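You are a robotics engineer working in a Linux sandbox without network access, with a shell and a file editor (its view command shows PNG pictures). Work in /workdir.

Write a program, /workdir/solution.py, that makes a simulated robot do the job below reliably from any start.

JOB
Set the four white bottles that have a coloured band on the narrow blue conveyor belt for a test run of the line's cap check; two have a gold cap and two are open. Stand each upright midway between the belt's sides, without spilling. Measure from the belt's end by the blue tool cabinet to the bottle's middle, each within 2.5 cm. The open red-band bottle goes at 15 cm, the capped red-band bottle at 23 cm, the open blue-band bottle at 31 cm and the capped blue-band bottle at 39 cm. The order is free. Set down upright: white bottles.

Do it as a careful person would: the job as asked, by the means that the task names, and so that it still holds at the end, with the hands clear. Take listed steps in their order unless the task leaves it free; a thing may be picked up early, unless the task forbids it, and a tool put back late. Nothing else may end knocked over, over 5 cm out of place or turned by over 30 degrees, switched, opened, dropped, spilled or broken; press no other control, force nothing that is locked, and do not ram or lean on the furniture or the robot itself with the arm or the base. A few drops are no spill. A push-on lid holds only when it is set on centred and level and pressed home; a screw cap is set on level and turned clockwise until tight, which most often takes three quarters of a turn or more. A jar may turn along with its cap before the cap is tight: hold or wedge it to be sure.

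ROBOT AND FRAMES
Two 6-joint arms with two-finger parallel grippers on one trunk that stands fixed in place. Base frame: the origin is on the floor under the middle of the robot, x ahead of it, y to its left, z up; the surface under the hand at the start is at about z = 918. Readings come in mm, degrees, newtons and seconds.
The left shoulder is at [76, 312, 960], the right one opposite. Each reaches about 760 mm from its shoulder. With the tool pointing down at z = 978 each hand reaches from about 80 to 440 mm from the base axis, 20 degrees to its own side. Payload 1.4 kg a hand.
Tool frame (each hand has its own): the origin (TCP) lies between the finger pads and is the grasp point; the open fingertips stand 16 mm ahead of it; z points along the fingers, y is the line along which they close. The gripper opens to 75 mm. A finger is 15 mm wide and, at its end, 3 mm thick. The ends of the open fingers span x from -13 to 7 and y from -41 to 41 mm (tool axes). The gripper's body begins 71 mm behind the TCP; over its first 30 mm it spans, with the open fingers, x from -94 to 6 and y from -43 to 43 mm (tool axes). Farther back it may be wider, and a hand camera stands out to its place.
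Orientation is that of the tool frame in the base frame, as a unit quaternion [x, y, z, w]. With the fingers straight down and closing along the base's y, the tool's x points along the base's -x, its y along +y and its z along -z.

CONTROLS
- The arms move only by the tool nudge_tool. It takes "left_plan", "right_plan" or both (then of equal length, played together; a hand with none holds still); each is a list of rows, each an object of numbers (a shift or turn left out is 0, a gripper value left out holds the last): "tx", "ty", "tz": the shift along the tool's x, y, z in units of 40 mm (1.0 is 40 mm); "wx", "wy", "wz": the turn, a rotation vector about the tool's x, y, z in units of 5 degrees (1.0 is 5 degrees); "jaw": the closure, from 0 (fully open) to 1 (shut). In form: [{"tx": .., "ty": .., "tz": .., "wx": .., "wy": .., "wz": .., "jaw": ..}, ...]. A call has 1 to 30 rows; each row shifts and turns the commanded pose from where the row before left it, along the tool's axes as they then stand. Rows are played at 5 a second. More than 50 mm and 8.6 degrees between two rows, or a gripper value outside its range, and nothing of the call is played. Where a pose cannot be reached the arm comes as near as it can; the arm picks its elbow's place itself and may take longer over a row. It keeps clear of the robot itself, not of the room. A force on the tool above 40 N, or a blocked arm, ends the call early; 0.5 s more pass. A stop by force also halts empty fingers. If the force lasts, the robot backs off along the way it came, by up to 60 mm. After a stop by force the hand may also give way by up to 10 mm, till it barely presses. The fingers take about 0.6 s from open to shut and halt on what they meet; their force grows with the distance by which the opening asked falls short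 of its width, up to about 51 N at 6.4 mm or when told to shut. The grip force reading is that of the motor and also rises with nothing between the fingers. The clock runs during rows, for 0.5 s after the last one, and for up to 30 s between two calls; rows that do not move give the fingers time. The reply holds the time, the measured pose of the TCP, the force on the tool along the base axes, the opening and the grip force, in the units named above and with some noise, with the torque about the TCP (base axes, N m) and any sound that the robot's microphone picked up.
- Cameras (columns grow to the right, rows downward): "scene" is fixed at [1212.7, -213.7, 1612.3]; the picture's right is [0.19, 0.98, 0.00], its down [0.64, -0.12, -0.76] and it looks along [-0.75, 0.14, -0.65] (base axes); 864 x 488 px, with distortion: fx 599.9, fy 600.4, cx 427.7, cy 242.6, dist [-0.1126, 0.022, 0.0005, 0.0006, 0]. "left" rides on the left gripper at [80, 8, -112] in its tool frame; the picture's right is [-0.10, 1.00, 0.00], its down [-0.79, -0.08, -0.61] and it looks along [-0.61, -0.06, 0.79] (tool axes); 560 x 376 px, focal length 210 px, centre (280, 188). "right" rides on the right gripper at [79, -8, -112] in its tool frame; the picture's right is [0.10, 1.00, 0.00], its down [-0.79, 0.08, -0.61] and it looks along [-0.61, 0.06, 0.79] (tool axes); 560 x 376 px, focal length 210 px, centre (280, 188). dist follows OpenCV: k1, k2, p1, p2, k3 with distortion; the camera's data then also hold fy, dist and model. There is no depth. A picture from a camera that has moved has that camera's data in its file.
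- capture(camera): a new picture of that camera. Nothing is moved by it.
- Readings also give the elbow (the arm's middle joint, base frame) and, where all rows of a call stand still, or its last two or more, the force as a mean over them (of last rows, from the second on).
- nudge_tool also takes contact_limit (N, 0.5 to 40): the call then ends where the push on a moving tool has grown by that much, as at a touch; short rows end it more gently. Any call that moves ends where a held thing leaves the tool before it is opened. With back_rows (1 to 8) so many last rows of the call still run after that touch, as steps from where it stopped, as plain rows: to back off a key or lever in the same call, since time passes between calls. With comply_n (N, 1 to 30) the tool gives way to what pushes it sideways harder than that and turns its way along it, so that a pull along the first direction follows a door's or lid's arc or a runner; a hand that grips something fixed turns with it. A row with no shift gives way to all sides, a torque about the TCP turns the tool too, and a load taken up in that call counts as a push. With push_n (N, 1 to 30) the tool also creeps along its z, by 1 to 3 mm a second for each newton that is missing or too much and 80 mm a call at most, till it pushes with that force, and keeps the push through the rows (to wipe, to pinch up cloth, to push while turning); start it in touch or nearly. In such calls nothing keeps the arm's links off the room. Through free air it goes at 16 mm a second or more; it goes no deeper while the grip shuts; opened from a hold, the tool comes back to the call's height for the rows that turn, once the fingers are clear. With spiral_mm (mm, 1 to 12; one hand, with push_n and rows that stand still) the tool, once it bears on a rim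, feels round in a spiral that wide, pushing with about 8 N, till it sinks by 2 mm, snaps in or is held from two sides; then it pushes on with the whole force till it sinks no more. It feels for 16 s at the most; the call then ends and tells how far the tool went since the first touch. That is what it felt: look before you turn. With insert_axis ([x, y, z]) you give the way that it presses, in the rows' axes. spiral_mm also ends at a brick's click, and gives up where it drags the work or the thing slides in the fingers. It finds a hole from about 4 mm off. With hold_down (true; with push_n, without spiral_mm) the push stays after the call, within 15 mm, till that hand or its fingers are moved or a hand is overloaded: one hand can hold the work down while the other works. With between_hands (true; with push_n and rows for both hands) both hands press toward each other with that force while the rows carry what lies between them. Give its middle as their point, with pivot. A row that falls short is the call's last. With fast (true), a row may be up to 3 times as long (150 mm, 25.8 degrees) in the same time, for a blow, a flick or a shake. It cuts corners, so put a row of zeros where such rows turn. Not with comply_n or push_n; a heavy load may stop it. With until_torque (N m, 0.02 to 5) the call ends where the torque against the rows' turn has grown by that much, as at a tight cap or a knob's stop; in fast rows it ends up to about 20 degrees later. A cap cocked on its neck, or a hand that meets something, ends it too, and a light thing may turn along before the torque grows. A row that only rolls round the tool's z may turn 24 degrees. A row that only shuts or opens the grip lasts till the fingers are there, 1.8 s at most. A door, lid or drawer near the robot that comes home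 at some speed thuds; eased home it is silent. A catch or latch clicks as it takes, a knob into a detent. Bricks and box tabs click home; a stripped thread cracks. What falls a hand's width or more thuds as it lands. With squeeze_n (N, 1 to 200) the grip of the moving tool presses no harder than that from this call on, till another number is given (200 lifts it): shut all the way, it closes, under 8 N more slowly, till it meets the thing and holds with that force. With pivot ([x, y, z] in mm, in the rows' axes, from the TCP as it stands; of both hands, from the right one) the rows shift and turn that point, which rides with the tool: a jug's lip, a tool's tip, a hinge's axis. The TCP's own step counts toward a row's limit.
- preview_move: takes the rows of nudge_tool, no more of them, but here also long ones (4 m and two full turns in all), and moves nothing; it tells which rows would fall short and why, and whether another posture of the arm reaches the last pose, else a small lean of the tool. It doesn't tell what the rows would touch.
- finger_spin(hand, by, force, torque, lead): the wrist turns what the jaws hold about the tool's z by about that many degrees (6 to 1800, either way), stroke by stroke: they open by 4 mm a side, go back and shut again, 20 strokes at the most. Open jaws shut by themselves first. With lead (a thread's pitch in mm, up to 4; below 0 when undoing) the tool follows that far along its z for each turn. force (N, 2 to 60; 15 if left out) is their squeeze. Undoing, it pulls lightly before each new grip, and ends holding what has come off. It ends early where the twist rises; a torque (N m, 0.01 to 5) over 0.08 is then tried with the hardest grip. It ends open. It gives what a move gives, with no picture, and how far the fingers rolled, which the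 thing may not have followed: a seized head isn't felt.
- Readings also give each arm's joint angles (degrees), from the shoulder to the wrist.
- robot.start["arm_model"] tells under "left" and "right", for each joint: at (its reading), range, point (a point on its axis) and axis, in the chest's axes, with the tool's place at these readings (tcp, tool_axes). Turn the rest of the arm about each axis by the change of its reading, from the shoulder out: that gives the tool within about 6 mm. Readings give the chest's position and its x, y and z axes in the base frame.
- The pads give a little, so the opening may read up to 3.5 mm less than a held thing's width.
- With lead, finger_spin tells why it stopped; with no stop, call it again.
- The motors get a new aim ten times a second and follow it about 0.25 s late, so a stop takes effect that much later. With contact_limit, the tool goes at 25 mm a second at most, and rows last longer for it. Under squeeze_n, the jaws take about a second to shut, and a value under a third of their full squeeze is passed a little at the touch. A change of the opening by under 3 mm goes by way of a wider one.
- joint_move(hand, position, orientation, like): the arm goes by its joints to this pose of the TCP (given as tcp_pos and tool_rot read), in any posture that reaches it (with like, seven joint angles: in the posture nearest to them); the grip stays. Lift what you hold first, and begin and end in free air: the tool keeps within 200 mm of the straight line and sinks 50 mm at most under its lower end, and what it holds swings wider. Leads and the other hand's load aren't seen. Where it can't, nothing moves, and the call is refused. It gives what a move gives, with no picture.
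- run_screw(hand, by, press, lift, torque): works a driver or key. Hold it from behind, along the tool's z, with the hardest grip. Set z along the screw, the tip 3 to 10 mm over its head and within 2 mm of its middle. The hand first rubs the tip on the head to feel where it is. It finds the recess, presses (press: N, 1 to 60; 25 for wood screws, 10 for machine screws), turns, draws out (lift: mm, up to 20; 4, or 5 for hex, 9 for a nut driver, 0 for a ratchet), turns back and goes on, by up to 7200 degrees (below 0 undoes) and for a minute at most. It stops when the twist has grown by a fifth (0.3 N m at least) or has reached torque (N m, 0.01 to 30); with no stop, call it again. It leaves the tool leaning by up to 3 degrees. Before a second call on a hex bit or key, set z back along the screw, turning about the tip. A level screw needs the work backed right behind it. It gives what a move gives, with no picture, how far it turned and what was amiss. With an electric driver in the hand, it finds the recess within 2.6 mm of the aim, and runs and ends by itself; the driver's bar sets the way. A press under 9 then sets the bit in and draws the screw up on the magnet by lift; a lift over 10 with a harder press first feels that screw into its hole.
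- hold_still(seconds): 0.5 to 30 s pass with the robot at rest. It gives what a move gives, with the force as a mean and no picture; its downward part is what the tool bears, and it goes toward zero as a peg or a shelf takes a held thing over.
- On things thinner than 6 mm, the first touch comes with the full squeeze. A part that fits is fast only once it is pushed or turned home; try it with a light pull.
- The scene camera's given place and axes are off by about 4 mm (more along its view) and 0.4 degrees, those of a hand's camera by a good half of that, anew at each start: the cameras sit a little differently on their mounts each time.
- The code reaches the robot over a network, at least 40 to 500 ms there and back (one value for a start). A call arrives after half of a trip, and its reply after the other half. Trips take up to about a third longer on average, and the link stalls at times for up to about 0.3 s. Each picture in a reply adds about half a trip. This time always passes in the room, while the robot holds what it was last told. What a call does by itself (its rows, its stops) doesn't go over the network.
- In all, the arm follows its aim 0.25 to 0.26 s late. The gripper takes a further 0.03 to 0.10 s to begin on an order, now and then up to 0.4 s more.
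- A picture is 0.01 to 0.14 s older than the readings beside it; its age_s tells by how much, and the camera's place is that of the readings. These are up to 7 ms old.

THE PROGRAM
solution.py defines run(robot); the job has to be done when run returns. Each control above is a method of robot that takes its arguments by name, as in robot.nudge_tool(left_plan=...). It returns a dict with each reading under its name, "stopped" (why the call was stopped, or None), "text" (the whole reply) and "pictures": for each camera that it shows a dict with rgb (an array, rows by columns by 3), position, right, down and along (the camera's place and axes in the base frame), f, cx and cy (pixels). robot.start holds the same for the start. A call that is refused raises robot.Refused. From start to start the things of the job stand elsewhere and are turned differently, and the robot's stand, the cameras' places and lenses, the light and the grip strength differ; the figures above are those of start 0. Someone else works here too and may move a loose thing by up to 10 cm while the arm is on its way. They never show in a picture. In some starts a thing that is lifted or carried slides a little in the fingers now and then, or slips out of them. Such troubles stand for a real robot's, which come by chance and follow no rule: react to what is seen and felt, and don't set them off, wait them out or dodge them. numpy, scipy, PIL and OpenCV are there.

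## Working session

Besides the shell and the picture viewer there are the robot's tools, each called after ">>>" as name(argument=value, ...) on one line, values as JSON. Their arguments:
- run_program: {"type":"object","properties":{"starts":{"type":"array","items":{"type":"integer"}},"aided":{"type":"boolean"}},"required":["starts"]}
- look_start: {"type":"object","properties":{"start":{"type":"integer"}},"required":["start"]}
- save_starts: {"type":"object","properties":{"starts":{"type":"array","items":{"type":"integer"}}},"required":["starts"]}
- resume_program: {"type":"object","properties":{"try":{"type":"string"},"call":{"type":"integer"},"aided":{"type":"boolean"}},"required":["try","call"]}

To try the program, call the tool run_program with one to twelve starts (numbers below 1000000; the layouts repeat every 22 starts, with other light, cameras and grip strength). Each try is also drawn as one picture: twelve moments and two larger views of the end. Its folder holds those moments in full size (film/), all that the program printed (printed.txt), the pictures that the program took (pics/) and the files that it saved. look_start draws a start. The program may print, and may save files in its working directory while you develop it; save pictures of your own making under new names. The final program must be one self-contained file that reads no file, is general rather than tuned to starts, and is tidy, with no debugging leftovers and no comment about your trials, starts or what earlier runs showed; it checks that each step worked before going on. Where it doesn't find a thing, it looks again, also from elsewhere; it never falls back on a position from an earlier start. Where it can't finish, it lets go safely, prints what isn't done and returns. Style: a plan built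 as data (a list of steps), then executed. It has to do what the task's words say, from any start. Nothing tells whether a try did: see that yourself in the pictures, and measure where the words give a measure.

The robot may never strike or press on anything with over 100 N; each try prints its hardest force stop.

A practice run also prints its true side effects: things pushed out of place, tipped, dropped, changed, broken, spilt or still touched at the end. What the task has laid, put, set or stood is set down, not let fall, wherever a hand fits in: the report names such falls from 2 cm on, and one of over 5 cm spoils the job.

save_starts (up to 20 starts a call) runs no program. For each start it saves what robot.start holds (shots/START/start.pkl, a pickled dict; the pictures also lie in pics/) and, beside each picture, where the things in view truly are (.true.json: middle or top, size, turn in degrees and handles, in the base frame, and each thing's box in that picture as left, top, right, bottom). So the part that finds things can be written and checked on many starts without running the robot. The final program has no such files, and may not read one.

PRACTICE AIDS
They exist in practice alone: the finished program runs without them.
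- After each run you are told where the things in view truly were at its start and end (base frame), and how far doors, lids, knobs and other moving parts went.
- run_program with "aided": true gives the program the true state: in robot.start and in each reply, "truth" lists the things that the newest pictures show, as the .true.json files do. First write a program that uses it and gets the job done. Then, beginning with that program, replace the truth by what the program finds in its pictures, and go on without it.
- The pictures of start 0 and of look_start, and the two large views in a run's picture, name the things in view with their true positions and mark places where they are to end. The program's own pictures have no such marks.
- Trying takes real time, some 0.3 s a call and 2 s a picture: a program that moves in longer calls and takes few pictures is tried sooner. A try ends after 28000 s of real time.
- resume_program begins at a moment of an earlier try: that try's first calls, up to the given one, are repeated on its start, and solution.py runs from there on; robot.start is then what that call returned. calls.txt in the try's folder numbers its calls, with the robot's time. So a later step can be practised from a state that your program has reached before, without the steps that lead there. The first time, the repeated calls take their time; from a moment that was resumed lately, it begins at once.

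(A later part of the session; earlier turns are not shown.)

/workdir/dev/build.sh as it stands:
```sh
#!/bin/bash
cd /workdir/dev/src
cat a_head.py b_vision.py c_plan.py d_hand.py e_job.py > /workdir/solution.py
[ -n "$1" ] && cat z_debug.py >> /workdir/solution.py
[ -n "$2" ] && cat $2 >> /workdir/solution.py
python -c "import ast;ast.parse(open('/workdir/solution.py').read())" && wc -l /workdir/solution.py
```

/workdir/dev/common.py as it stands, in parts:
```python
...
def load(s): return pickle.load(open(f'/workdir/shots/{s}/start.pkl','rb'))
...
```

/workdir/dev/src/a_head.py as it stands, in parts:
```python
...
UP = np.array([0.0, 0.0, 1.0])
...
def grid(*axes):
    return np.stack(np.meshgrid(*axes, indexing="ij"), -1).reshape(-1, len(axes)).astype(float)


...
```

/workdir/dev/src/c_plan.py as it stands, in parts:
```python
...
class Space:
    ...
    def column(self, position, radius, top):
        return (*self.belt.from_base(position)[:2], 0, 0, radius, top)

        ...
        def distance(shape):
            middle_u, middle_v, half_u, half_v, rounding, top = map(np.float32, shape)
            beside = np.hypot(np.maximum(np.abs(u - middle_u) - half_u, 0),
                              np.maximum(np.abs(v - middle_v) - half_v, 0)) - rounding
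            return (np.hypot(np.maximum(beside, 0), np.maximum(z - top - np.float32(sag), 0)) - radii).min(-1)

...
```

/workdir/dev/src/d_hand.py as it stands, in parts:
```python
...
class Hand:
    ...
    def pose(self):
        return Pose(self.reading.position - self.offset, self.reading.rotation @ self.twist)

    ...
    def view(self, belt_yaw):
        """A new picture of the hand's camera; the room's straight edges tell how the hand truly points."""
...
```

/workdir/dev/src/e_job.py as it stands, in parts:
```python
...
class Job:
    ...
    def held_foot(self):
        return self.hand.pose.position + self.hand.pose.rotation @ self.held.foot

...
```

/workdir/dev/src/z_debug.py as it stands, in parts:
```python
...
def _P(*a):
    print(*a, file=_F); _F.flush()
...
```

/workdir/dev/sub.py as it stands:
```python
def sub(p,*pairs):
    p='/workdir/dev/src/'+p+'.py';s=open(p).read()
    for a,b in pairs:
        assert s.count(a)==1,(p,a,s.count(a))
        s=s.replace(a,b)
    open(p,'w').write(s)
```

```bash
cd /workdir; grep -n -B8 -A8 "SETBACK" runs/011_start106/trace.txt | cut -c1-250 | head -60; echo; grep -n -B8 -A6 "SETBACK" runs/010_start9/trace.txt | cut -c1-250 | head -50
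```

```text
257-drive #141 t203.8 at [  51.   141.9 1045.4] [37.3 22.8] lag [  0.4   0.6 -24.2] [-0.2  2.8  0.4] gap 21.1 foot [ 57.2 148.  955.7]
258-view #143 twist [-0.7  0.1  1.1] offset [ 6.2 -5.3 -1.2]
259-check_grip foot_t [85.6 -1.3 26.6] h 89.6 pitch 18.9 axis [2.7 2.9] at [ 57.2 148.2 956.2]
260-standing_bottles S rc [228.9  -1.5 920. ] q0.9 g1.0 d0.1 | bo [401.2 131.2 918. ] q1.0 g0.0 d0.1 | bc [387.7  -0.7 920. ] q1.0 g1.0 d0.1
261-standing_bottles H 
262-locate [-1.   1.1  0. ] of [-1.4  1.5  0. ]H
263-  STOPPED 144 stopped in row 9 (left hand): the held thing left the tool; the commanded pose is now the measured one
264-  TEXT 144 ['stopped in row 9 (left hand): the held thing left the tool; the commanded pose is now the measured one']
265:!! SETBACK the move was stopped (stopped in row 9 (left hand): the held thing left the tool; the commanded pose is now the measured one)
266-== find_belt
267-== free_hand
268-drive #146 t211.5 at [ 128.2  154.5 1083.1] [26.2 19.4] lag [ 0.2 -4.4 -0.7] [-0.1 -0.  -0.2] gap 56.5
269-== find_bottles
270-drive #148 t216.0 at [ 190.9  242.5 1101. ] [24.7 29.5] lag [-1.9 -3.   0.1] [-0.  -0.7 -0.4] gap 74.8
271-drive #149 t218.4 at [ 260.2  328.9 1114.4] [22.7 41.7] lag [-0.  -1.5 -2.7] [-0.   0.3 -0.1] gap 74.8
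272-drive #150 t220.4 at [ 301.   384.7 1127.9] [21.5 47.9] lag [-0.5 -1.9 -3.4] [0.1 0.3 0.2] gap 74.8
273-drive #151 t222.4 at [ 345.4  442.7 1141.2] [20.5 54.5] lag [ 0.3 -2.  -2.2] [ 0.4 -0.2  0.3] gap 74.8
```

View /workdir/start0/pics/000_scene.png

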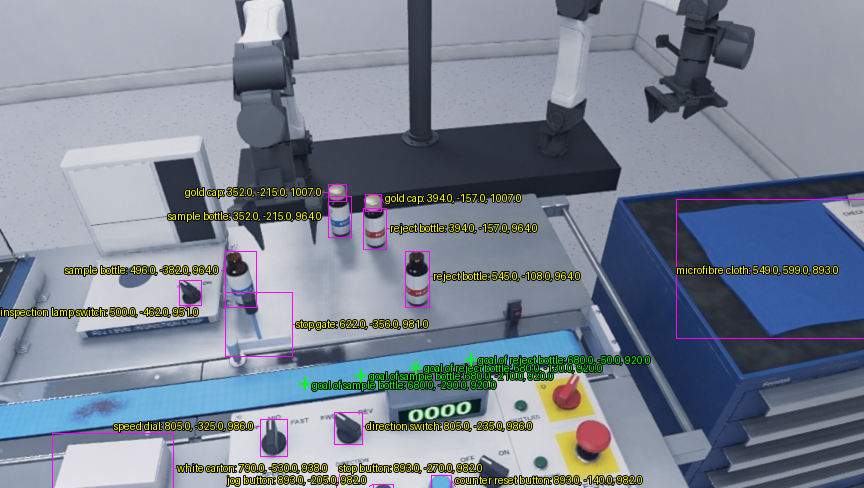

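```bash
cd /workdir; cat dev/res.py; cat dev/sub.py; cat runs/016_start5/printed.txt; python - <<'E'
import json,glob
for f in sorted(glob.glob('shots/0/pics/*scene*.true.json')):
    d=json.load(open(f))
    for t in (d if isinstance(d,list) else d.get('things',d)): print(t)
E
```

```text
"""summary of runs from trace/log: final belt coordinates (truth if aided), setbacks"""
import sys,glob,re;sys.path.insert(0,'/workdir/dev')
from common import *
for pre in sys.argv[1:]:
  for run in sorted(glob.glob(f'/workdir/runs/{pre}*'),key=lambda r:(r.split('start')[0],int(r.split('start')[1]))):
    s=int(run.split('start')[1]);o,u,v=line(truth(s%22));L=pickle.load(open(run+'/log.pkl','rb'));T=open(run+'/trace.txt').read()
    last=[r['truth'] for n,a,k,r in L if r.get('truth')]
    P=sorted((round((np.array(t['centre'])-o)@u),round((np.array(t['centre'])-o)@v)) for t in last[-1] if t['name'] in('reject bottle','sample bottle')) if last else []
    E=[(a-min((150,230,310,390),key=lambda g:abs(g-a)),b) for a,b in P]
    print(run.split('/')[-1],'calls',len(L),E,'lowerings',len(re.findall(r'\n  fit_belt',T.split('== approach',1)[-1])),[m[:60] for m in re.findall(r'SETBACK (.*)',T)],re.findall(r'STOPPED.*|REACH \d+',T))
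def sub(p,*pairs):
    p='/workdir/dev/src/'+p+'.py';s=open(p).read()
    for a,b in pairs:
        assert s.count(a)==1,(p,a,s.count(a))
        s=s.replace(a,b)
    open(p,'w').write(s)
Looking again, as the capped blue-band bottle isn't where it was.
Looking again, as the capped blue-band bottle has slid in the fingers.
Done: the open red-band bottle at 15 cm.
Done: the capped red-band bottle at 23 cm.
Done: the open blue-band bottle at 31 cm.
Done: the capped blue-band bottle at 39 cm.
calls 275 cpu 142
{'name': 'sample bottle', 'centre': [496.0, -382.0, 964.0], 'size': [35.0, 35.0, 93.0], 'yaw': -10.0, 'tilt': 0, 'foot_top_z': [918.0, 1011.0], 'box': [225, 251, 256, 307]}
{'name': "belt's tail end", 'top': [680.0, -190.0, 920.0], 'size': [56.0, 340.0], 'yaw': -180.0}
{'name': 'sample bottle', 'centre': [352.0, -215.0, 964.0], 'size': [35.0, 35.0, 93.0], 'yaw': 12.0, 'tilt': 0, 'foot_top_z': [918.0, 1011.0], 'box': [328, 196, 351, 237]}
{'name': 'reject bottle', 'centre': [394.0, -157.0, 964.0], 'size': [35.0, 35.0, 93.0], 'yaw': -108.0, 'tilt': 0, 'foot_top_z': [918.0, 1011.0], 'box': [363, 208, 386, 249]}
{'name': 'reject bottle', 'centre': [545.0, -108.0, 964.0], 'size': [35.0, 35.0, 93.0], 'yaw': -119.0, 'tilt': 0, 'foot_top_z': [918.0, 1011.0], 'box': [405, 251, 429, 307]}
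{'name': 'stop gate', 'centre': [622.0, -356.0, 981.0], 'handles': [[622.0, -348.0, 1033.0]], 'moves': 'turns', 'axis': [0.0, 0.0, -1.0], 'pivot': [622.0, -388.0, 918.0], 'now': 0.0, 'shut_open': [0.0, 90.0], 'box': [225, 292, 292, 356]}
{'name': 'gold cap', 'centre': [352.0, -215.0, 1007.0], 'size': [28.0, 28.0, 15.0], 'yaw': 12.0, 'tilt': 0, 'foot_top_z': [999.0, 1014.0], 'box': [328, 184, 346, 201]}
{'name': 'gold cap', 'centre': [394.0, -157.0, 1007.0], 'size': [28.0, 28.0, 15.0], 'yaw': -108.0, 'tilt': 0, 'foot_top_z': [999.0, 1014.0], 'box': [365, 194, 381, 211]}
{'name': 'inspection lamp switch', 'centre': [500.0, -462.0, 951.0], 'handles': [[500.0, -462.0, 957.0]], 'moves': 'turns', 'axis': [0.0, 0.0, -1.0], 'pivot': [500.0, -462.0, 938.0], 'now': 0.0, 'shut_open': [0.0, 90.0], 'box': [179, 280, 201, 305]}
{'name': 'speed dial', 'centre': [805.0, -325.0, 986.0], 'handles': [[805.0, -325.0, 992.0]], 'moves': 'turns', 'axis': [0.0, 0.0, -1.0], 'pivot': [805.0, -325.0, 973.0], 'now': 45.0, 'shut_open': [0.0, 90.0], 'box': [260, 419, 287, 456]}
{'name': 'direction switch', 'centre': [805.0, -235.0, 986.0], 'handles': [[805.0, -235.0, 992.0]], 'moves': 'turns', 'axis': [0.0, 0.0, -1.0], 'pivot': [805.0, -235.0, 973.0], 'now': 0.0, 'shut_open': [0.0, 90.0], 'box': [334, 412, 362, 444]}
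{'name': 'microfibre cloth', 'centre': [549.0, 599.0, 893.0], 'corners': [[387.0, 444.0, 893.0], [710.0, 442.0, 895.0], [719.0, 765.0, 893.0], [395.0, 767.0, 894.0]], 'top_z': 896.0, 'box': [676, 199, 872, 338]}
{'name': 'white carton', 'centre': [790.0, -530.0, 938.0], 'size': [60.0, 122.0, 40.0], 'yaw': 177.0, 'tilt': 0, 'foot_top_z': [918.0, 958.0], 'box': [52, 433, 173, 498]}
{'name': 'stop button', 'centre': [893.0, -270.0, 982.0], 'handles': [[893.0, -270.0, 987.0]], 'moves': 'slides', 'axis': [0.0, 0.0, -1.0], 'now': -0.0, 'shut_open': [0.0, 4.0], 'box': [314, 493, 335, 503]}
{'name': 'jog button', 'centre': [893.0, -205.0, 982.0], 'handles': [[893.0, -205.0, 987.0]], 'moves': 'slides', 'axis': [0.0, 0.0, -1.0], 'now': -0.0, 'shut_open': [0.0, 4.0], 'box': [373, 484, 393, 504]}
{'name': 'counter reset button', 'centre': [893.0, -140.0, 982.0], 'handles': [[893.0, -140.0, 987.0]], 'moves': 'slides', 'axis': [0.0, 0.0, -1.0], 'now': -0.0, 'shut_open': [0.0, 4.0], 'box': [431, 475, 451, 496]}
```

```bash
cd /workdir; dev/build.sh; awk 'length>120{print FILENAME":"FNR": "length": "$0}' dev/src/[a-e]_*.py; python -m pyflakes solution.py 2>&1 | head; python -m pycodestyle --max-line-length=120 solution.py 2>&1 | head; python - <<'E'
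import ast,re
s=open('/workdir/solution.py').read()
t=ast.parse(s)
names=set()
for n in ast.walk(t):
    if isinstance(n,(ast.FunctionDef,ast.ClassDef)): names.add(n.name)
for n in t.body:
    if isinstance(n,ast.Assign):
        for x in ast.walk(n.targets[0]):
            if isinstance(x,ast.Name): names.add(x.id)
for n in sorted(names):
    c=len(re.findall(r'\b'+n+r'\b',s))
    if c<2: print('unused',n)
E
```

```text
1311 /workdir/solution.py
dev/src/c_plan.py:100: 123:         bracket = elbow + 55 * (np.cos(np.radians(forearm))[..., None] * UP - np.sin(np.radians(forearm))[..., None] * out)
dev/src/e_job.py:114: 125:         sightings = find_bottles(scene, self.held_foot() + grid(steps, steps, [0]), self.hand.pose.rotation @ self.held.axis)
python3.13: No module named pyflakes
python3.13: No module named pycodestyle
```

```bash
cd /workdir; grep -c REACH runs/*/trace.txt | grep -v ":0"; grep -h -B2 -A2 REACH runs/01[0-5]*/trace.txt | cut -c1-200 | head -60; python - <<'E'
import pickle
L=pickle.load(open('/workdir/runs/016_start19/log.pkl','rb'))
for n,a,k,r in L:
    if n in (108,109,110,111):
        print(n,a,{x:(y if x!='right_plan' else y[:3]) for x,y in k.items()})
        print({x:y for x,y in r.items() if x!='truth' and not x.startswith(('left','chest'))})
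E
```

```text
runs/008_start3/trace.txt:1
runs/009_start19/trace.txt:1
runs/009_start3/trace.txt:2
runs/015_start8/trace.txt:1
runs/016_start19/trace.txt:7
drive #191 t357.5 at [ 318.6   92.9 1011.4] [-10.8  32.8] lag [-1.8  7.8 -9.2] [-0.4  1.9 -1.1] gap 34.3 foot [318.4  95.5 956.1]
** FAULT slip [318.4  95.5 956.1]
  REACH 192 ["row 1 (row 1: the arm can't take that pose from this posture; short by 0.0 mm and 3.0 degrees)"]
view #193 twist [ 0.7 -0.6  0.1] offset [ 3.6 -4.6 -5. ]
check_grip foot_t [73.2  0.8 51.2] h 89.3 pitch 33.9 axis [0.3 0. ] at [319.1  95.6 917.1] e[ 2.1  0.6 -0.6]
108 capture {'camera': 'scene'}
{'stopped': None, 'taken': ''}
109 nudge_tool {'right_plan': [{'tx': 0.018655926395029252, 'ty': -0.003315628716279923, 'tz': 0.007968754966737095, 'wx': -0.002795328666549274, 'wy': -0.0021185435988128184, 'wz': -0.0032057145222083444}, {'tx': 0.06263308129778002, 'ty': -0.011119049682475556, 'tz': 0.026735570800491562, 'wx': -0.009383480834648154, 'wy': -0.007111619286388552, 'wz': -0.010761081922301758}, {'tx': 0.11446146208806131, 'ty': -0.020243709497818455, 'tz': 0.04875036562541676, 'wx': -0.017140847637000887, 'wy': -0.012990827688402682, 'wz': -0.019657317885530205}]}
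{'stopped': None, 't': 255.2, 'right_tcp_pos': [746.3, -75.5, 1009.1], 'right_tool_rot': [-0.13, 0.793, 0.082, 0.589], 'right_ft_force': [-12.3, -4.5, -3.6], 'right_mean force': [-9.21, -3.08, -2.3], 'right_wrist_torque': [0.04, -0.04, -0.05], 'right_finger_gap': 26.2, 'right_grasp_force': 26.4, 'right_joint angles': [18.4, 63.8, 0.0, 29.7, 13.4, 91.1, -1.0], 'right_elbow': [305.1, -219.1, 1076.2], "right joints allow a turn about the tool's z of": [120.0, -110.0]}
110 nudge_tool {'right_plan': [{'jaw': 0.5840000000000001}, {'jaw': 0.5840000000000001}, {'jaw': 1.0}]}
{'stopped': None, 't': 258.1, 'right_tcp_pos': [740.4, -75.9, 1003.7], 'right_tool_rot': [-0.132, 0.804, 0.081, 0.574], 'right_ft_force': [-1.8, -0.8, -0.3], 'right_mean force': [-4.52, -1.65, -0.74], 'right_wrist_torque': [-0.01, 0.03, 0.0], 'right_finger_gap': 31.3, 'right_grasp_force': 0.1, 'right_joint angles': [18.6, 63.3, 0.0, 30.2, 15.7, 91.2, -1.0], 'right_elbow': [302.9, -220.6, 1080.0], 'right hand out of reach, approached as far as the arm can': 'row 1 (row 1: the arm is stretched; short by 0.0 mm and 4.0 degrees)', "right joints allow a turn about the tool's z of": [120.0, -110.0]}
111 nudge_tool {'right_plan': [{'tx': -0.03807879526081656, 'ty': -0.003865948530781648, 'tz': 0.01420180552794919, 'wx': 0.0023645960103608325, 'wy': -0.07609748317062416, 'wz': -0.006312264176600578}, {'tx': -0.0916954727433897, 'ty': -0.009376662521805393, 'tz': 0.034897831494332204, 'wx': 0.005708639757746429, 'wy': -0.18371557593297907, 'wz': -0.01523915378443094}, {'tx': -0.0911116473803489, 'ty': -0.009480468005238737, 'tz': 0.03636796121215697, 'wx': 0.005708639757746426, 'wy': -0.183715575932979, 'wz': -0.015239153784430933}]}
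{'stopped': None, 't': 259.1, 'right_tcp_pos': [743.5, -76.0, 1000.7], 'right_tool_rot': [-0.133, 0.808, 0.079, 0.568], 'right_ft_force': [0.2, 0.9, -0.2], 'right_wrist_torque': [0.0, 0.09, -0.06], 'right_finger_gap': 31.3, 'right_grasp_force': 0.0, 'right_joint angles': [18.5, 68.0, 0.0, 20.7, 21.2, 91.1, -1.0], 'right_elbow': [311.4, -215.0, 1059.4], 'right hand out of reach, approached as far as the arm can': 'row 1 (row 1: the arm is stretched; short by 11.0 mm and 0.0 degrees)', "right joints allow a turn about the tool's z of": [120.0, -110.0]}
```

```bash
cd /workdir; cp -r dev/src dev/src_v3; python - <<'E'
import sys,re;sys.path.insert(0,'dev')
from sub import sub
sub('c_plan',
("""        bracket = elbow + 55 * (np.cos(np.radians(forearm))[..., None] * UP - np.sin(np.radians(forearm))[..., None] * out)
""","""        slope = np.radians(forearm)[..., None]
        bracket = elbow + 55 * (np.cos(slope) * UP - np.sin(slope) * out)
"""),
("        def distance(shape):","        def gap_to(shape):"),
("fixed = [distance(shape) for","fixed = [gap_to(shape) for"),
("bottles = [distance(self.column(","bottles = [gap_to(self.column("),
("# The conveyor station's fixed parts in the belt's frame: u from, u to, v from, v to, top.",
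 "# The conveyor station's fixed parts, as boxes in the belt's frame: u from, u to, v from, v to, top."),
("""    for rise, swerve, share, pull, (early, late) in itertools.product(
            rises, (0, -35, 35, -75, 75, -125, 125), (0.25, 0.6), (0, 1),
            ((0, 1), (0, 0.3), (0.7, 1))):""",
"""    for rise, swerve, share, pull, (early, late) in itertools.product(
            rises, (0, -35, 35, -75, 75, -125, 125), (0.25, 0.6), (0, 1), ((0, 1), (0, 0.3), (0.7, 1))):"""),
)
sub('b_vision',
("def find_bottles(view, feet,","def bottles_in(view, feet,"),
("    distance = np.linalg.norm(np.cross(axis, view.position - foot))","    camera_range = np.linalg.norm(np.cross(axis, view.position - foot))"),
("outline[:, 1] / distance, 1)","outline[:, 1] / camera_range, 1)"),
)
sub('e_job',
("sightings = find_bottles(view, places,","sightings = bottles_in(view, places,"),
("""        sightings = find_bottles(view, self.hand.pose.position + np.einsum("nij,nj->ni", rotations, feet),
                                 rotations @ axis,""","""        sightings = bottles_in(view, self.hand.pose.position + np.einsum("nij,nj->ni", rotations, feet),
                               rotations @ axis,"""),
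("""        steps = np.arange(-18, 19, 3)
        sightings = find_bottles(scene, self.held_foot() + grid(steps, steps, [0]), self.hand.pose.rotation @ self.held.axis)
""","""        steps, axis = np.arange(-18, 19, 3), self.hand.pose.rotation @ self.held.axis
        sightings = bottles_in(scene, self.held_foot() + grid(steps, steps, [0]), axis)
"""),
)
E
grep -n "find_bottles" dev/*.py | cut -c1-100
cat > dev/src/z_fault2.py <<'E'

# ======== development only: the scene camera doesn't show the belt
_bi = belt_in
def belt_in(view):
    if view.distortion is not None: return None, False
    r = _bi(view); _P('** belt by hand', r[0] and (r[0].end, r[0].yaw), r[1]); return r
E
sed -i 's/find_bottles/bottles_in/g' dev/eval_scene.py 2>/dev/null; dev/build.sh dbg z_fault2.py
```

```text
dev/eval_det.py:15:        S=[g for g in find_bottles(view,places,height_spread=5.) if g.quality>.55
dev/eval_scene.py:9:    return find_bottles(view,P)
dev/t3.py:11:    find_bottles(view,b.to_base(grid(np.arange(-60,600,3),np.arange(-30,410,3),[TABLE_Z
dev/t3.py:23:        S=find_bottles(view,foot+grid(np.arange(-15,16,3),np.arange(-15,16,3),np.arange
dev/test_scene.py:18:    S=find_bottles(view,b.to_base(grid(np.arange(-60,600,3),np.arange(-30,410,3
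1390 /workdir/solution.py
```

>>> run_program(starts=[0,8,5], aided=true)

```text
start 0: the program ran to its end; ended at 690 s after 422 calls; force stops 0; side effects: none; picture: runs/017_start0/film.png
truly, at the start (base frame, mm): sample bottle middle [496.0, -382.0, 964.0], turned -10.0 degrees; belt's tail end top [680.0, -190.0, 920.0], turned -180.0 degrees; sample bottle middle [352.0, -215.0, 964.0], turned 12.0 degrees; reject bottle middle [394.0, -157.0, 964.0], turned -108.0 degrees; reject bottle middle [545.0, -108.0, 964.0], turned -119.0 degrees; stop gate middle [622.0, -356.0, 981.0], turned to 0.0 degrees (shut 0.0, open 90.0); gold cap middle [352.0, -215.0, 1007.0], turned 12.0 degrees; gold cap middle [394.0, -157.0, 1007.0], turned -108.0 degrees; inspection lamp switch middle [500.0, -462.0, 951.0], turned to 0.0 degrees (shut 0.0, open 90.0); speed dial middle [805.0, -325.0, 986.0], turned to 45.0 degrees (shut 0.0, open 90.0); direction switch middle [805.0, -235.0, 986.0], turned to 0.0 degrees (shut 0.0, open 90.0); microfibre cloth middle [549.0, 599.0, 893.0]; white carton middle [790.0, -530.0, 938.0], turned 177.0 degrees; stop button middle [893.0, -270.0, 982.0], slid to -0.0 (shut 0.0, open 4.0); jog button middle [893.0, -205.0, 982.0], slid to -0.0 (shut 0.0, open 4.0); counter reset button middle [893.0, -140.0, 982.0], slid to -0.0 (shut 0.0, open 4.0)
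truly, at the end (base frame, mm): sample bottle middle [496.0, -382.0, 964.0], turned -10.0 degrees; belt's tail end top [680.0, -190.0, 920.0], turned -180.0 degrees; sample bottle middle [680.0, -256.0, 966.0], turned -60.0 degrees; reject bottle middle [394.0, -157.0, 964.0], turned -108.0 degrees; reject bottle middle [680.0, -11.0, 966.0], turned -133.0 degrees; gold cap middle [394.0, -157.0, 1007.0], turned -108.0 degrees; microfibre cloth middle [549.0, 599.0, 893.0]
truly, parts that move: stop gate turns from 0 (shut) to 90 (open) degrees: 0 at the start, 0 to 0 on the way, 0 at the end; inspection lamp switch turns from 0 (shut) to 90 (open) degrees: 0 at the start, 0 to 0 on the way, 0 at the end; speed dial turns from 0 (shut) to 90 (open) degrees: 45 at the start, 45 to 45 on the way, 45 at the end; direction switch turns from 0 (shut) to 90 (open) degrees: 0 at the start, 0 to 0 on the way, 0 at the end; stop button slides from 0 (shut) to 4 (open) mm: -0 at the start, -0 to -0 on the way, -0 at the end; jog button slides from 0 (shut) to 4 (open) mm: -0 at the start, -0 to -0 on the way, -0 at the end; counter reset button slides from 0 (shut) to 4 (open) mm: -0 at the start, -0 to -0 on the way, -0 at the end; main switch turns from 0 (shut) to 90 (open) degrees: 90 at the start, 90 to 90 on the way, 90 at the end
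Looking again, as the open red-band bottle stands off its place.
Looking again, as the capped blue-band bottle has slid in the fingers.
Looking again, as the capped red-band bottle isn't where it was.
Looking again, as the open red-band bottle isn't where it was.
Looking again, as the open red-band bottle isn't where it was.
Looking again, as the open red-band bottle isn't where it was.
Looking again, as the open red-band bottle isn't where it was.
Looking again, as the open red-band bottle isn't where it was.
NOT DONE: the open red-band bottle at 15 cm.
NOT DONE: the capped red-band bottle at 23 cm.
NOT DONE: the open blue-band bottle at 31 cm.
NOT DONE: the capped blue-band bottle at 39 cm.
calls 422 cpu 116

start 8: the program ran to its end; ended at 387 s after 238 calls; force stops 0; side effects: none; picture: runs/017_start8/film.png
truly, at the start (base frame, mm): sample bottle middle [517.0, 228.0, 964.0], turned 62.0 degrees; belt's tail end top [680.0, 410.0, 920.0], turned -180.0 degrees; sample bottle middle [417.0, 398.0, 964.0], turned 39.0 degrees; reject bottle middle [389.0, 466.0, 964.0], turned -126.0 degrees; reject bottle middle [465.0, 578.0, 964.0], turned 9.0 degrees; gold cap middle [417.0, 398.0, 1007.0], turned 39.0 degrees; sample rack middle [370.0, -425.0, 933.0], turned -180.0 degrees; gold cap middle [389.0, 466.0, 1007.0], turned -126.0 degrees; inspection lamp switch middle [500.0, 138.0, 951.0], turned to 0.0 degrees (shut 0.0, open 90.0); check scale middle [480.0, -620.0, 927.0], turned 90.0 degrees; lab beaker middle [550.0, -415.0, 965.0], turned -180.0 degrees; stop gate middle [622.0, 244.0, 981.0], turned to 0.0 degrees (shut 0.0, open 90.0); tester hood middle [463.0, -220.0, 1046.0], turned to -0.0 degrees (shut 0.0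, open 95.0); red reject tray middle [440.0, -830.0, 935.0], turned 180.0 degrees; gold cap middle [678.0, -477.0, 1009.0], turned 93.0 degrees; gold cap middle [678.0, -432.0, 1009.0], turned 34.0 degrees
truly, at the end (base frame, mm): sample bottle middle [680.0, 400.0, 966.0], turned 83.0 degrees; belt's tail end top [680.0, 410.0, 920.0], turned -180.0 degrees; sample bottle middle [681.0, 317.0, 966.0], turned -5.0 degrees; reject bottle middle [681.0, 478.0, 966.0], turned -60.0 degrees; reject bottle middle [680.0, 559.0, 966.0], turned 38.0 degrees; sample rack middle [370.0, -425.0, 933.0], turned -180.0 degrees; check scale middle [480.0, -620.0, 927.0], turned 90.0 degrees; lab beaker middle [550.0, -415.0, 965.0], turned -180.0 degrees; tester hood middle [463.0, -220.0, 1046.0], turned to -0.0 degrees (shut 0.0, open 95.0); inspection lamp switch middle [500.0, 138.0, 951.0], turned to 0.0 degrees (shut 0.0, open 90.0); stop gate middle [622.0, 244.0, 981.0], turned to 0.0 degrees (shut 0.0, open 90.0); red reject tray middle [440.0, -830.0, 935.0], turned 180.0 degrees; gold cap middle [678.0, -477.0, 1009.0], turned 93.0 degrees; gold cap middle [678.0, -432.0, 1009.0], turned 34.0 degrees; gold cap middle [678.0, -522.0, 1009.0], turned 117.0 degrees; white bottle middle [678.0, -477.0, 966.0], turned 93.0 degrees
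truly, parts that move: inspection lamp switch turns from 0 (shut) to 90 (open) degrees: 0 at the start, 0 to 0 on the way, 0 at the end; stop gate turns from 0 (shut) to 90 (open) degrees: 0 at the start, 0 to 0 on the way, 0 at the end; tester hood turns from 0 (shut) to 95 (open) degrees: -0 at the start, -0 to -0 on the way, -0 at the end; direction switch turns from 0 (shut) to 90 (open) degrees: 0 at the start, 0 to 0 on the way, 0 at the end; main switch turns from 0 (shut) to 90 (open) degrees: 90 at the start, 90 to 90 on the way, 90 at the end; emergency stop slides from 0 (shut) to 8 (open) mm: 0 at the start, 0 to 0 on the way, 0 at the end; carton belt switch turns from 0 (shut) to 90 (open) degrees: 0 at the start, 0 to 0 on the way, 0 at the end; counter reset button slides from 0 (shut) to 4 (open) mm: -0 at the start, -0 to -0 on the way, -0 at the end
Done: the open red-band bottle at 15 cm.
Done: the capped red-band bottle at 23 cm.
Done: the open blue-band bottle at 31 cm.
Done: the capped blue-band bottle at 39 cm.
calls 238 cpu 45

start 5: the program ran to its end; ended at 645 s after 373 calls; force stops 0; side effects: none; picture: runs/017_start5/film.png
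truly, at the start (base frame, mm): sample bottle middle [337.0, -585.0, 964.0], turned 95.0 degrees; belt's tail end top [559.0, -615.0, 920.0], turned 135.0 degrees; sample bottle middle [431.0, -407.0, 964.0], turned 89.0 degrees; reject bottle middle [396.0, -274.0, 964.0], turned -51.0 degrees; reject bottle middle [502.0, -358.0, 964.0], turned -8.0 degrees; gold cap middle [431.0, -407.0, 1007.0], turned 89.0 degrees; inspection lamp switch middle [239.0, -680.0, 951.0], turned to 0.0 degrees (shut 0.0, open 90.0); gold cap middle [396.0, -274.0, 1007.0], turned -51.0 degrees; stop gate middle [400.0, -692.0, 981.0], turned to 0.0 degrees (shut 0.0, open 90.0)
truly, at the end (base frame, mm): sample bottle middle [539.0, -631.0, 966.0], turned 99.0 degrees; belt's tail end top [559.0, -615.0, 920.0], turned 135.0 degrees; sample bottle middle [485.0, -683.0, 966.0], turned 34.0 degrees; reject bottle middle [595.0, -576.0, 966.0], turned -53.0 degrees; reject bottle middle [652.0, -521.0, 966.0], turned -30.0 degrees; inspection lamp switch middle [239.0, -680.0, 951.0], turned to 0.0 degrees (shut 0.0, open 90.0); stop gate middle [400.0, -692.0, 981.0], turned to 0.0 degrees (shut 0.0, open 90.0); gold cap middle [485.0, -683.0, 1009.0], turned 34.0 degrees; gold cap middle [595.0, -576.0, 1009.0], turned -53.0 degrees
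truly, parts that move: inspection lamp switch turns from 0 (shut) to 90 (open) degrees: 0 at the start, 0 to 0 on the way, 0 at the end; stop gate turns from 0 (shut) to 90 (open) degrees: 0 at the start, 0 to 0 on the way, 0 at the end; direction switch turns from 0 (shut) to 90 (open) degrees: 0 at the start, 0 to 0 on the way, 0 at the end; speed dial turns from 0 (shut) to 90 (open) degrees: 45 at the start, 45 to 45 on the way, 45 at the end; main switch turns from 0 (shut) to 90 (open) degrees: 90 at the start, 90 to 90 on the way, 90 at the end; counter reset button slides from 0 (shut) to 4 (open) mm: -0 at the start, -0 to -0 on the way, -0 at the end; jog button slides from 0 (shut) to 4 (open) mm: -0 at the start, -0 to -0 on the way, -0 at the end; carton belt switch turns from 0 (shut) to 90 (open) degrees: 0 at the start, 0 to 0 on the way, 0 at the end
Looking again, as the open blue-band bottle isn't where it was.
Looking again, as the open blue-band bottle isn't where it was.
Looking again, as the open blue-band bottle isn't where it was.
Looking again, as the open blue-band bottle isn't where it was.
Looking again, as the open blue-band bottle isn't where it was.
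Done: the open red-band bottle at 15 cm.
Done: the capped red-band bottle at 23 cm.
NOT DONE: the open blue-band bottle at 31 cm.
NOT DONE: the capped blue-band bottle at 39 cm.
calls 373 cpu 74
```

```bash
cd /workdir; head -60 runs/017_start0/trace.txt | cut -c1-260; echo ......; head -24 runs/017_start5/trace.txt | cut -c1-260
```

```text
== find_belt
drive #2 t5.8 at [ 235.  -462.3 1073. ] [ 0.5 50.5] lag [-0.4 -1.8 -0.6] [ 0.   0.5 -0. ] gap 74.8
  end 14.2 True [668.2 103.4]
  fit_belt -0.4 [668.5 103.5] -81.28
  end 0.2 True [668.6 103.3]
** belt by hand (array([668.6, 103.3,   0. ]), np.float64(-81.28381104878412)) True
  end -28.8 True [699.  190.9]
  fit_belt -2.5 [701.4 191.5] -78.83
  end 2.2 True [701.9 189.3]
** belt by hand (array([701.9, 189.3,   0. ]), np.float64(-78.83324306223274)) True
standing_bottles S rc [276.7 366.9 918. ] q1.0 g1.0 d0.1 e[-38.3  38.9   0.3] | ro [258.9 208.1 918. ] q1.0 g0.0 d0.1 e[  1.9 -77.9   0.3] | bc [325.4 419.8 918. ] q0.9 g1.0 d0.1 e[10.4 91.8  0.3] | bo [518.  310.9 918. ] q0.7 g0.0 d0.1 e[ 36.  126.9   0.3]
== free_hand
drive #5 t9.1 at [ 437.9  296.3 1078. ] [ 0.7 51. ] lag [ 0.3  0.5 -6. ] [ 0.  1. -0.] gap 75.1
== find_bottles
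drive #7 t13.0 at [ 404.7  367.7 1098.5] [ 6.3 50.1] lag [ 2.4 -0.6 -1.1] [ 0.5 -0.2  0.6] gap 75.1
drive #8 t15.2 at [ 365.9  439.8 1111.8] [13.5 51.7] lag [ 1.  -2.   1.5] [ 0.4 -0.2  0.5] gap 75.1
drive #9 t17.6 at [ 316.2  538.4 1126.4] [22.6 52.3] lag [-3.  -1.4 -2.1] [-0.   0.1 -0.1] gap 75.1
view #10 twist [-6.6 -1.1 -5.9] offset [0. 0. 0.]
standing_bottles S ro [258.9 208.1 918. ] q1.0 g0.0 d0.1 e[  1.9 -77.9   0.3] | rc [276.7 366.9 918. ] q1.0 g1.0 d0.1 e[-38.3  38.9   0.3] | bc [325.4 419.8 918. ] q0.9 g1.0 d0.1 e[10.4 91.8  0.3] | bo [518.  310.9 918. ] q0.7 g0.0 d0.1 e[ 36.  126.9   0.3]
standing_bottles H rc [248.3 376.8 918.2] q0.9 g1.0 d1.4 e[-66.7  48.8   0.5] | bo [475.6 275.4 919.1] q0.9 g0.0 d1.2 e[-6.4 91.4  1.4] | bc [307.3 420.4 918.9] q0.9 g1.0 d1.2 e[-7.7 92.4  1.2]
locate [-23.7   0.5   0.7] of [-28.4   9.9   0.2] [-42.4 -35.5   1.1] [-18.1   0.6   0.9]
== find_end
drive #12 t21.2 at [ 308.   482.5 1123.1] [31.  51.5] lag [-0.1  3.7 -3. ] [-0.2  0.9 -0.1] gap 75.1
drive #13 t23.4 at [ 273.4  416.3 1122.9] [30.5 50.4] lag [ 2.9  3.1 -2.4] [-0.1  0.9 -0.3] gap 75.1
drive #14 t26.1 at [ 222.6  334.2 1123.5] [30. 49.] lag [1.5 1.  1.1] [-0.2 -0.1 -0.3] gap 75.1
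view #15 twist [-7.  -1.1 -5.6] offset [-5.  23.2  0.7]
standing_bottles S rc [276.7 366.9 918. ] q1.0 g1.0 d0.1 e[-38.3  38.9   0.3] | ro [258.9 208.1 918. ] q1.0 g0.0 d0.1 e[  1.9 -77.9   0.3] | bc [325.3 419.8 918. ] q1.0 g1.0 d0.1 e[10.3 91.8  0.3] | bo [518.  310.9 918. ] q0.7 g0.0 d0.1 e[ 36.  126.9   0.3]
standing_bottles H ro [262.5 199.5 917.9] q0.9 g0.0 d1.0 e[54.5 64.5  0.2]
locate [ 1.8 -4.2 -0.1] of [ 3.6 -8.6 -0.1]
  fit_belt 68.1 [635.  176.1] -78.84
  end 47.4 True [644.2 129.6]
drive #17 t28.9 at [ 208.8  363.  1131. ] [33.  49.5] lag [-0.3 -3.5 -1.3] [-0.1 -0.1 -0. ] gap 75.1
drive #18 t30.3 at [ 205.2  389.8 1139.2] [35.2 50.7] lag [ 1.  -0.8 -2.1] [ 0.1  0.5 -0. ] gap 75.1
view #19 twist [-6.7 -1.1 -5.9] offset [-0.6 22.3  0.6]
standing_bottles S rc [276.7 366.9 918. ] q1.0 g1.0 d0.1 e[-38.3  38.9   0.3] | ro [258.9 208.1 918. ] q1.0 g0.0 d0.1 e[  1.9 -77.9   0.3] | bc [325.3 419.8 918. ] q1.0 g1.0 d0.1 e[10.3 91.8  0.3] | bo [518.  310.9 918. ] q0.7 g0.0 d0.1 e[ 36.  126.9   0.3]
standing_bottles H ro [251.4 200.4 918.3] q0.9 g0.0 d1.3 e[43.4 65.4  0.6]
locate [-3.1 -3.2  0.2] of [-7.6 -7.7  0.3]
  fit_belt 68.3 [634.8 176.1] -78.83
  end 40.7 True [642.7 136.1]
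== approach ro (85, 0) [ 547.8 -105.  1003.    51.8   20. ] [ 672.   -12.3 1005.    31.2   20. ] [148.   0. 920.]
drive #21 t36.9 at [ 185.8  291.6 1118.2] [39.2 47.7] lag [-1.6 -0.9 -2.9] [0.2 0.8 0.1] gap 75.1
drive #22 t38.7 at [ 224.3  245.9 1098.3] [45.6 41.4] lag [-1.6  2.7  6.4] [ 0.4 -0.6 -0.1] gap 75.1
drive #23 t40.7 at [ 259.4  192.3 1057.8] [51.5 38.4] lag [-2.6  2.1  5.3] [ 0.4 -0.1  0.2] gap 75.1
view #24 twist [-7.8 -0.5 -4.9] offset [ 2.  26.   0.8]
standing_bottles S ro [214.8 139.8 918. ] q1.0 g0.0 d0.1 e[6.8 4.8 0.3] | rc [232.4 298.4 918. ] q0.6 g1.0 d0.1 e[-24.6  12.4   0.3] | bc [281.4 351.5 918. ] q0.8 g1.0 d0.1 e[-33.6  23.5   0.3] | bo [473.9 242.5 918. ] q0.7 g0.0 d0.1 e[-8.1 58.5  0.3]
standing_bottles H ro [236.3 152.2 916.7] q1.0 g0.0 d0.4 e[28.3 17.2 -1. ]
locate [ 6.8  3.9 -0.8] of [21.4 12.5 -1.3]
drive #26 t44.1 at [ 257.6  181.9 1028.5] [52.3 28.4] lag [-1.3 -0.9 -3.5] [ 0.   0.7 -0.1] gap 75.1
drive #27 t46.1 at [ 259.4  181.4 1022.4] [51.8 20.3] lag [-0.7 -2.  -4.2] [ 0.   0.9 -0.3] gap 75.1
== grasp
view #28 twist [-10.1  -0.1  -1.9] offset [-0.6 18.6 -0.1]
standing_bottles S ro [214.8 139.8 918. ] q1.0 g0.0 d0.1 e[6.8 4.8 0.3] | rc [232.5 298.6 918. ] q0.6 g1.0 d0.1 e[-24.5  12.6   0.3] | bo [474.  242.5 918. ] q0.7 g0.0 d0.1 e[-8.  58.5  0.3]
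standing_bottles H ro [230.7 148.9 916.7] q1.0 g0.0 d0.1 e[22.7 13.9 -1. ]
locate [10.7  6.2 -1.3] of [15.9  9.1 -1.3]
drive #30 t49.1 at [ 224.2  150.2 1009.7] [51.9 19.4] lag [ 1.5  3.2 -0.5] [-0.2  0.4  0.1] gap 75.1
view #31 twist [-9.8 -0.6 -1.3] offset [-4.5  6.8 -1.4]
standing_bottles S ro [214.8 139.8 918. ] q1.0 g0.0 d0.1 e[6.8 4.8 0.3] | bo [473.9 242.5 918. ] q0.7 g0.0 d0.1 e[-8.1 58.5  0.3] | bc [281.5 351.5 918. ] q0.6 g1.0 d0.1 e[-33.5  23.5   0.3]
standing_bottles H ro [222.2 138.3 917.7] q1.0 g0.0 d0.1 e[14.2  3.3  0. ]
locate [ 5.6 -1.1 -0.2] of [ 7.4 -1.4 -0.3]
drive #33 t52.3 at [ 216.5  139.3 1003.5] [51.5 19.5] lag [ 1.3  3.1 -0. ] [ 0.  -0.   0.6] gap 75.1
......
== find_belt
drive #2 t7.3 at [ 497.2 -299.8  921.8] [-0.5 51. ] lag [-0.8  0.1 -3.4] [-0.  1.  0.] gap 75.1
** belt by hand None False
drive #4 t13.5 at [ 236.5  463.  1073.6] [-0.2 50.8] lag [-0.7 -0.4 -1.1] [0.3 0.8 0. ] gap 75.1
  end -439.2 True [ 897.6 -410.6]
  fit_belt -16.8 [ 908.2 -423.6] -141.48
  end 22.9 True [ 890.3 -437.9]
** belt by hand (array([ 890.3, -437.9,    0. ]), np.float64(-141.48335543063877)) True
  end -294.4 True [ 751.6 -483.8]
  fit_belt 0.2 [ 751.5 -483.7] -141.43
  end -0.4 True [ 751.8 -483.4]
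** belt by hand (array([ 751.8, -483.4,    0. ]), np.float64(-141.4317929073253)) True
standing_bottles S ro [116.9 253.2 918. ] q0.9 g0.0 d0.1 e[-31.7  31.2   0.3] | rc [148.2 385.1 918. ] q0.9 g1.0 d0.1 e[-15.9  28.7   0.3] | bo [390.6 178.1 918. ] q1.0 g0.0 d0.1 e[-35.2  -0.1   0.3] | bc [203.8 259.8 918. ] q0.9 g1.0 d0.1 e[-29.6  22.2   0.3]
== free_hand
drive #7 t16.6 at [ 390.9  336.7 1083.4] [-0.4 49.8] lag [ 1.1  0.2 -1.7] [ 0.6  0.6 -0.1] gap 75.1
== find_bottles
drive #9 t20.5 at [ 362.6  376.1 1110.4] [-15.6  50.7] lag [-0.1 -0.1 -2.6] [-0.2  0.2  0.2] gap 75.1
drive #10 t22.5 at [ 344.6  403.7 1131.7] [-26.1  51.6] lag [-1.3  0.7 -0.9] [-0.4 -0.1 -0. ] gap 75.1
view #11 twist [4.8 3.  2.5] offset [0. 0. 0.]
standing_bottles S ro [116.9 253.2 918. ] q0.9 g0.0 d0.1 e[-31.7  31.2   0.3] | rc [148.2 385.1 918. ] q0.9 g1.0 d0.1 e[-15.9  28.7   0.3] | bo [390.6 178.1 918. ] q1.0 g0.0 d0.1 e[-35.2  -0.1   0.3] | bc [203.8 259.8 918. ] q0.9 g1.0 d0.1 e[-29.6  22.2   0.3]
standing_bottles H rc [147.7 353.9 918.7] q1.0 g1.0 d1.3 e[-16.4  -2.5   1. ] | ro [130.7 218.6 918.9] q1.0 g0.0 d1.7 e[-17.9  -3.4   1.2] | bo [411.1 172.7 918.1] q1.0 g0.0 d1.4 e[-14.6  -5.5   0.4] | bc [216.5 234.3 918.5] q0.9 g1.0 d1.6 e[-17.   -3.3   0.8]
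locate [ 10.4 -24.1   0.5] of [ -0.5 -31.2   0.7] [ 13.8 -34.6   0.9] [20.5 -5.4  0.1] [ 12.7 -25.5   0.5]
== find_end
drive #13 t27.1 at [ 303.6  366.1 1126.5] [-29.   53.9] lag [-0.1  2.6 -2.2] [0.4 0.7 0.1] gap 75.1
```

```bash
cd /workdir; grep -n -B7 "SETBACK" runs/017_start5/trace.txt | cut -c1-300 | head -30; echo ....; grep -n -B6 "SETBACK" runs/017_start0/trace.txt | cut -c1-300 | head -34
```

```text
535-drive #307 t505.6 at [ 341.9  200.3 1085.7] [-48.3  44.1] lag [ 0.6  3.8 -0.6] [-0.1  0.8 -0.2] gap 75.2
536-drive #308 t508.0 at [ 332.   133.6 1072.7] [-57.8  40.3] lag [ 0.3  3.9 -0.9] [-0.3  0.3 -0.2] gap 75.2
537-drive #309 t510.7 at [ 322.5   66.2 1062.4] [-67.6  37.3] lag [0.1 1.1 2.5] [-0.5 -0.3 -0.2] gap 75.2
538-view #310 twist [ 7.2  2.8 -0.1] offset [  6.9 -22.5  10.2]
539-standing_bottles S ro [150.4   6.6 920. ] q1.0 g0.0 d0.1 e[-7.4  5.8  0.3] | rc [229.2  -0.4 920. ] q0.8 g1.0 d0.1 e[-7.7 -2.5  0.3]
540-standing_bottles H rc [233.2  -0.4 915.1] q1.0 g1.0 d0.4 e[-3.7 -2.5 -4.6] | ro [153.6  -2.8 914.7] q0.9 g0.0 d0.3 e[-4.2 -3.5 -5. ] | bo [312.2   0.4 915.1] q1.0 g0.0 d0.4 e[-3.3 -2.4 -4.6] | bc [387.6   1.9 915.3] q1.0 g1.0 d0.4 e[-2.8 -2.3 -4.4]
541-locate [ 2.3 -2.7 -4.7] of [ 4.  -0.  -4.9] [ 3.2 -9.4 -5.3] [-29.5  -3.3  -4.9] [-28.5  -3.   -4.7]
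542:!! SETBACK the open blue-band bottle isn't where it was
--
557-drive #320 t532.7 at [ 346.6  231.5 1087.4] [-42.7  46.1] lag [ 1.4  2.6 -3. ] [-0.4  0.5 -0.5] gap 75.2
558-drive #321 t535.1 at [ 333.7  149.8 1077.6] [-55.7  41.5] lag [ 1.2  2.8 -1.6] [-0.2  0.3 -0.3] gap 75.2
559-drive #322 t537.9 at [ 320.9   66.7 1063.3] [-67.5  37.4] lag [1.  1.3 2.7] [-0.4 -0.4 -0. ] gap 75.2
560-view #323 twist [ 7.2  2.8 -0.2] offset [  6.2 -26.5   5.4]
561-standing_bottles S ro [150.3   6.5 920. ] q1.0 g0.0 d0.1 e[-7.4  5.8  0.3] | rc [229.2  -0.4 920. ] q0.8 g1.0 d0.1 e[-7.7 -2.5  0.3]
562-standing_bottles H rc [230.    2.3 919.4] q1.0 g1.0 d0.3 e[-7.   0.1 -0.3] | ro [150.4   0.1 919.1] q0.8 g0.0 d0.3 e[-7.4 -0.6 -0.6] | bo [309.    3.3 919.7] q1.0 g0.0 d0.4 e[-6.4  0.5 -0. ] | bc [384.4   4.6 919.8] q1.0 g1.0 d0.4 e[-6.   0.4  0.1]
563-locate [ 0.  -0.9 -0.7] of [ 0.7  2.6 -0.6] [ 0.1 -6.4 -0.9] [-30.9   0.4  -0.3] [-30.3   1.7  -0.2]
564:!! SETBACK the open blue-band bottle isn't where it was
--
580-drive #334 t562.4 at [ 333.4  195.6 1085.9] [-54.2  48. ] lag [ 0.2  3.9 -2.1] [-0.3  0.4 -0.3] gap 75.2
581-drive #335 t565.0 at [ 322.6  126.9 1075.6] [-65.9  46. ] lag [0.3 2.1 1.2] [-0.5 -0.2 -0. ] gap 75.2
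582-drive #336 t568.2 at [ 309.7   60.7 1061.2] [-77.5  44.9] lag [0.2 0.2 3.4] [-0.6 -0.3  0.1] gap 75.2
583-view #337 twist [6.8 1.8 0.3] offset [  6.4 -27.7   4.8]
584-standing_bottles S ro [150.3   6.6 920. ] q1.0 g0.0 d0.1 e[-7.4  5.8  0.3] | rc [229.2  -0.4 920. ] q0.8 g1.0 d0.1 e[-7.7 -2.5  0.3]
585-standing_bottles H rc [228.7   2.3 917.7] q1.0 g1.0 d0.4 e[-8.2  0.2 -2. ] | ro [149.2   0.1 917.8] q0.6 g0.0 d0.5 e[-8.6 -0.6 -1.9] | bo [308.2   3.2 917.7] q1.0 g0.0 d0.4 e[-7.2  0.3 -2. ] | bc [383.9   4.4 917.8] q1.0 g1.0 d0.5 e[-6.5  0.2 -1.9]
586-locate [-0.9 -1.  -2.1] of [-0.5  2.7 -2.3] [-1.2 -6.4 -2.2] [-31.    0.7  -2.3] [-30.6  -0.   -2.2]
587:!! SETBACK the open blue-band bottle isn't where it was
--
603-drive #348 t594.3 at [ 333.9  191.7 1087.5] [-53.8  48.1] lag [ 1.9  1.5 -0.9] [-0.3  0.1 -0.4] gap 75.2
604-drive #349 t597.0 at [ 318.9  127.8 1076.2] [-65.7  46.2] lag [0.9 1.5 2.5] [-0.3 -0.4 -0.2] gap 75.2
605-drive #350 t600.2 at [ 305.3   60.7 1059.7] [-77.3  45. ] lag [-0.9  0.4  3.2] [-0.6 -0.4  0.3] gap 75.2
....
131-== release
132-drive #72 t107.1 at [ 161.2   35.3 1021.4] [30.8 18.8] lag [-2.7 -2.5 -7.5] [0.3 0.7 0.1] gap 55.6
133-view #73 twist [-10.5  -0.7  -1.1] offset [ 8.9 -2.5 -0.1]
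134-standing_bottles S ro [146.  -15.3 920. ] q1.0 g0.0 d0.1 e[ 36.  -12.3   0.3] | rc [232.6 298.5 918. ] q1.0 g1.0 d0.1 e[-24.4  12.5   0.3] | bc [281.3 351.5 918. ] q0.9 g1.0 d0.1 e[-33.7  23.5   0.3] | bo [473.9 242.5 918. ] q0.7 g0.0 d0.1 e[-8.1 58.5  0.3]
135-standing_bottles H ro [138.5   0.1 920.3] q1.0 g0.0 d0.1 e[28.5  3.1  0.6]
136-locate [-5.2 10.6  0.2] of [-7.6 15.3  0.3]
137:!! SETBACK the open red-band bottle stands off its place
--
296-view #171 twist [-9.6 -0.9 -2.6] offset [ 0.  -4.9 -0.4]
297-check_grip foot_t [81.3  2.6 28.4] h 85.7 pitch 24.9 axis [ 1.5 -0. ] at [282.8 360.8 918.3] e[-34.2  24.8  -0.4] tilt1
298-standing_bottles S ro [144.8 -11.5 920. ] q1.0 g0.0 d0.1 e[ 35.8 -12.5   0.3] | rc [232.6 298.6 918. ] q1.0 g1.0 d0.1 e[-24.4  12.6   0.3] | bo [473.9 242.5 918. ] q0.7 g0.0 d0.1 e[-8.1 58.5  0.3]
299-standing_bottles H 
300-locate [ 1.1 -0.4  0. ] of [ 1.4 -0.6 -0. ]H
301-== carry
302:!! SETBACK the capped blue-band bottle has slid in the fingers
--
547-drive #319 t475.2 at [ 242.5  339.4 1011.9] [23.3 30.1] lag [0.6 0.3 0.1] [0.  0.3 0.3] gap 74.9
548-== grasp
549-view #320 twist [-9.5 -0.9 -2.7] offset [-41.8  -7.3   0.4]
550-standing_bottles S ro [146.9 -12.3 920. ] q1.0 g0.0 d0.1 e[ 35.9 -12.3   0.3] | rc [232.6 298.6 918. ] q1.0 g1.0 d0.1 e[-24.4  12.6   0.3] | bc [386.8  38.3 918. ] q1.0 g1.0 d0.1 e[30.8 38.3 -1.7] | bo [473.9 242.5 918. ] q0.7 g0.0 d0.1 e[-8.1 58.5  0.3]
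551-standing_bottles H rc [221.7 260.4 918. ] q1.0 g1.0 d0.2 e[-35.3 -25.6   0.3] | ro [ 76.4 -26.9 921. ] q1.0 g0.0 d0.4 e[-34.6 -26.9   1.3] | bo [448.6 158.6 918.2] q1.0 g0.0 d0.2 e[-33.4 -25.4   0.5] | bc [322.1 -23.2 920.8] q0.9 g1.0 d0.4 e[-33.9 -23.2   1.1]
552-locate [-0.1 -0.3  0. ] of [-10.9 -38.2   0. ] [-70.5 -14.6   1. ] [-25.4 -83.9   0.2] [-64.7 -61.6   2.8]
553:!! SETBACK the capped red-band bottle isn't where it was
--
574-drive #335 t505.4 at [ 156.3   30.2 1021.8] [24.6 30.2] lag [-1.  -1.3 -6.6] [-0.   0.9  0.2] gap 74.9
575-== grasp
576-view #336 twist [-9.4 -0.5 -2.8] offset [-41.6  -7.2   0.4]
577-standing_bottles S ro [146.9 -12.3 920. ] q1.0 g0.0 d0.1 e[ 35.9 -12.3   0.3] | rc [232.6 298.6 918. ] q1.0 g1.0 d0.1 e[-24.4  12.6   0.3] | bc [386.8  38.3 918. ] q1.0 g1.0 d0.1 e[30.8 38.3 -1.7] | bo [473.9 242.5 918. ] q0.7 g0.0 d0.1 e[-8.1 58.5  0.3]
578-standing_bottles H ro [133.6 -47.8 920.4] q1.0 g0.0 d0.2 e[ 22.6 -47.8   0.7]
579-locate [-0.1 -0.3  0. ] of [-13.3 -35.5   0.4]
580:!! SETBACK the open red-band bottle isn't where it was
--
603-drive #353 t541.4 at [ 158.5   29.  1023.1] [24.8 29.9] lag [-0.8 -1.8 -7.1] [0.  0.8 0.1] gap 74.9
604-== grasp
```

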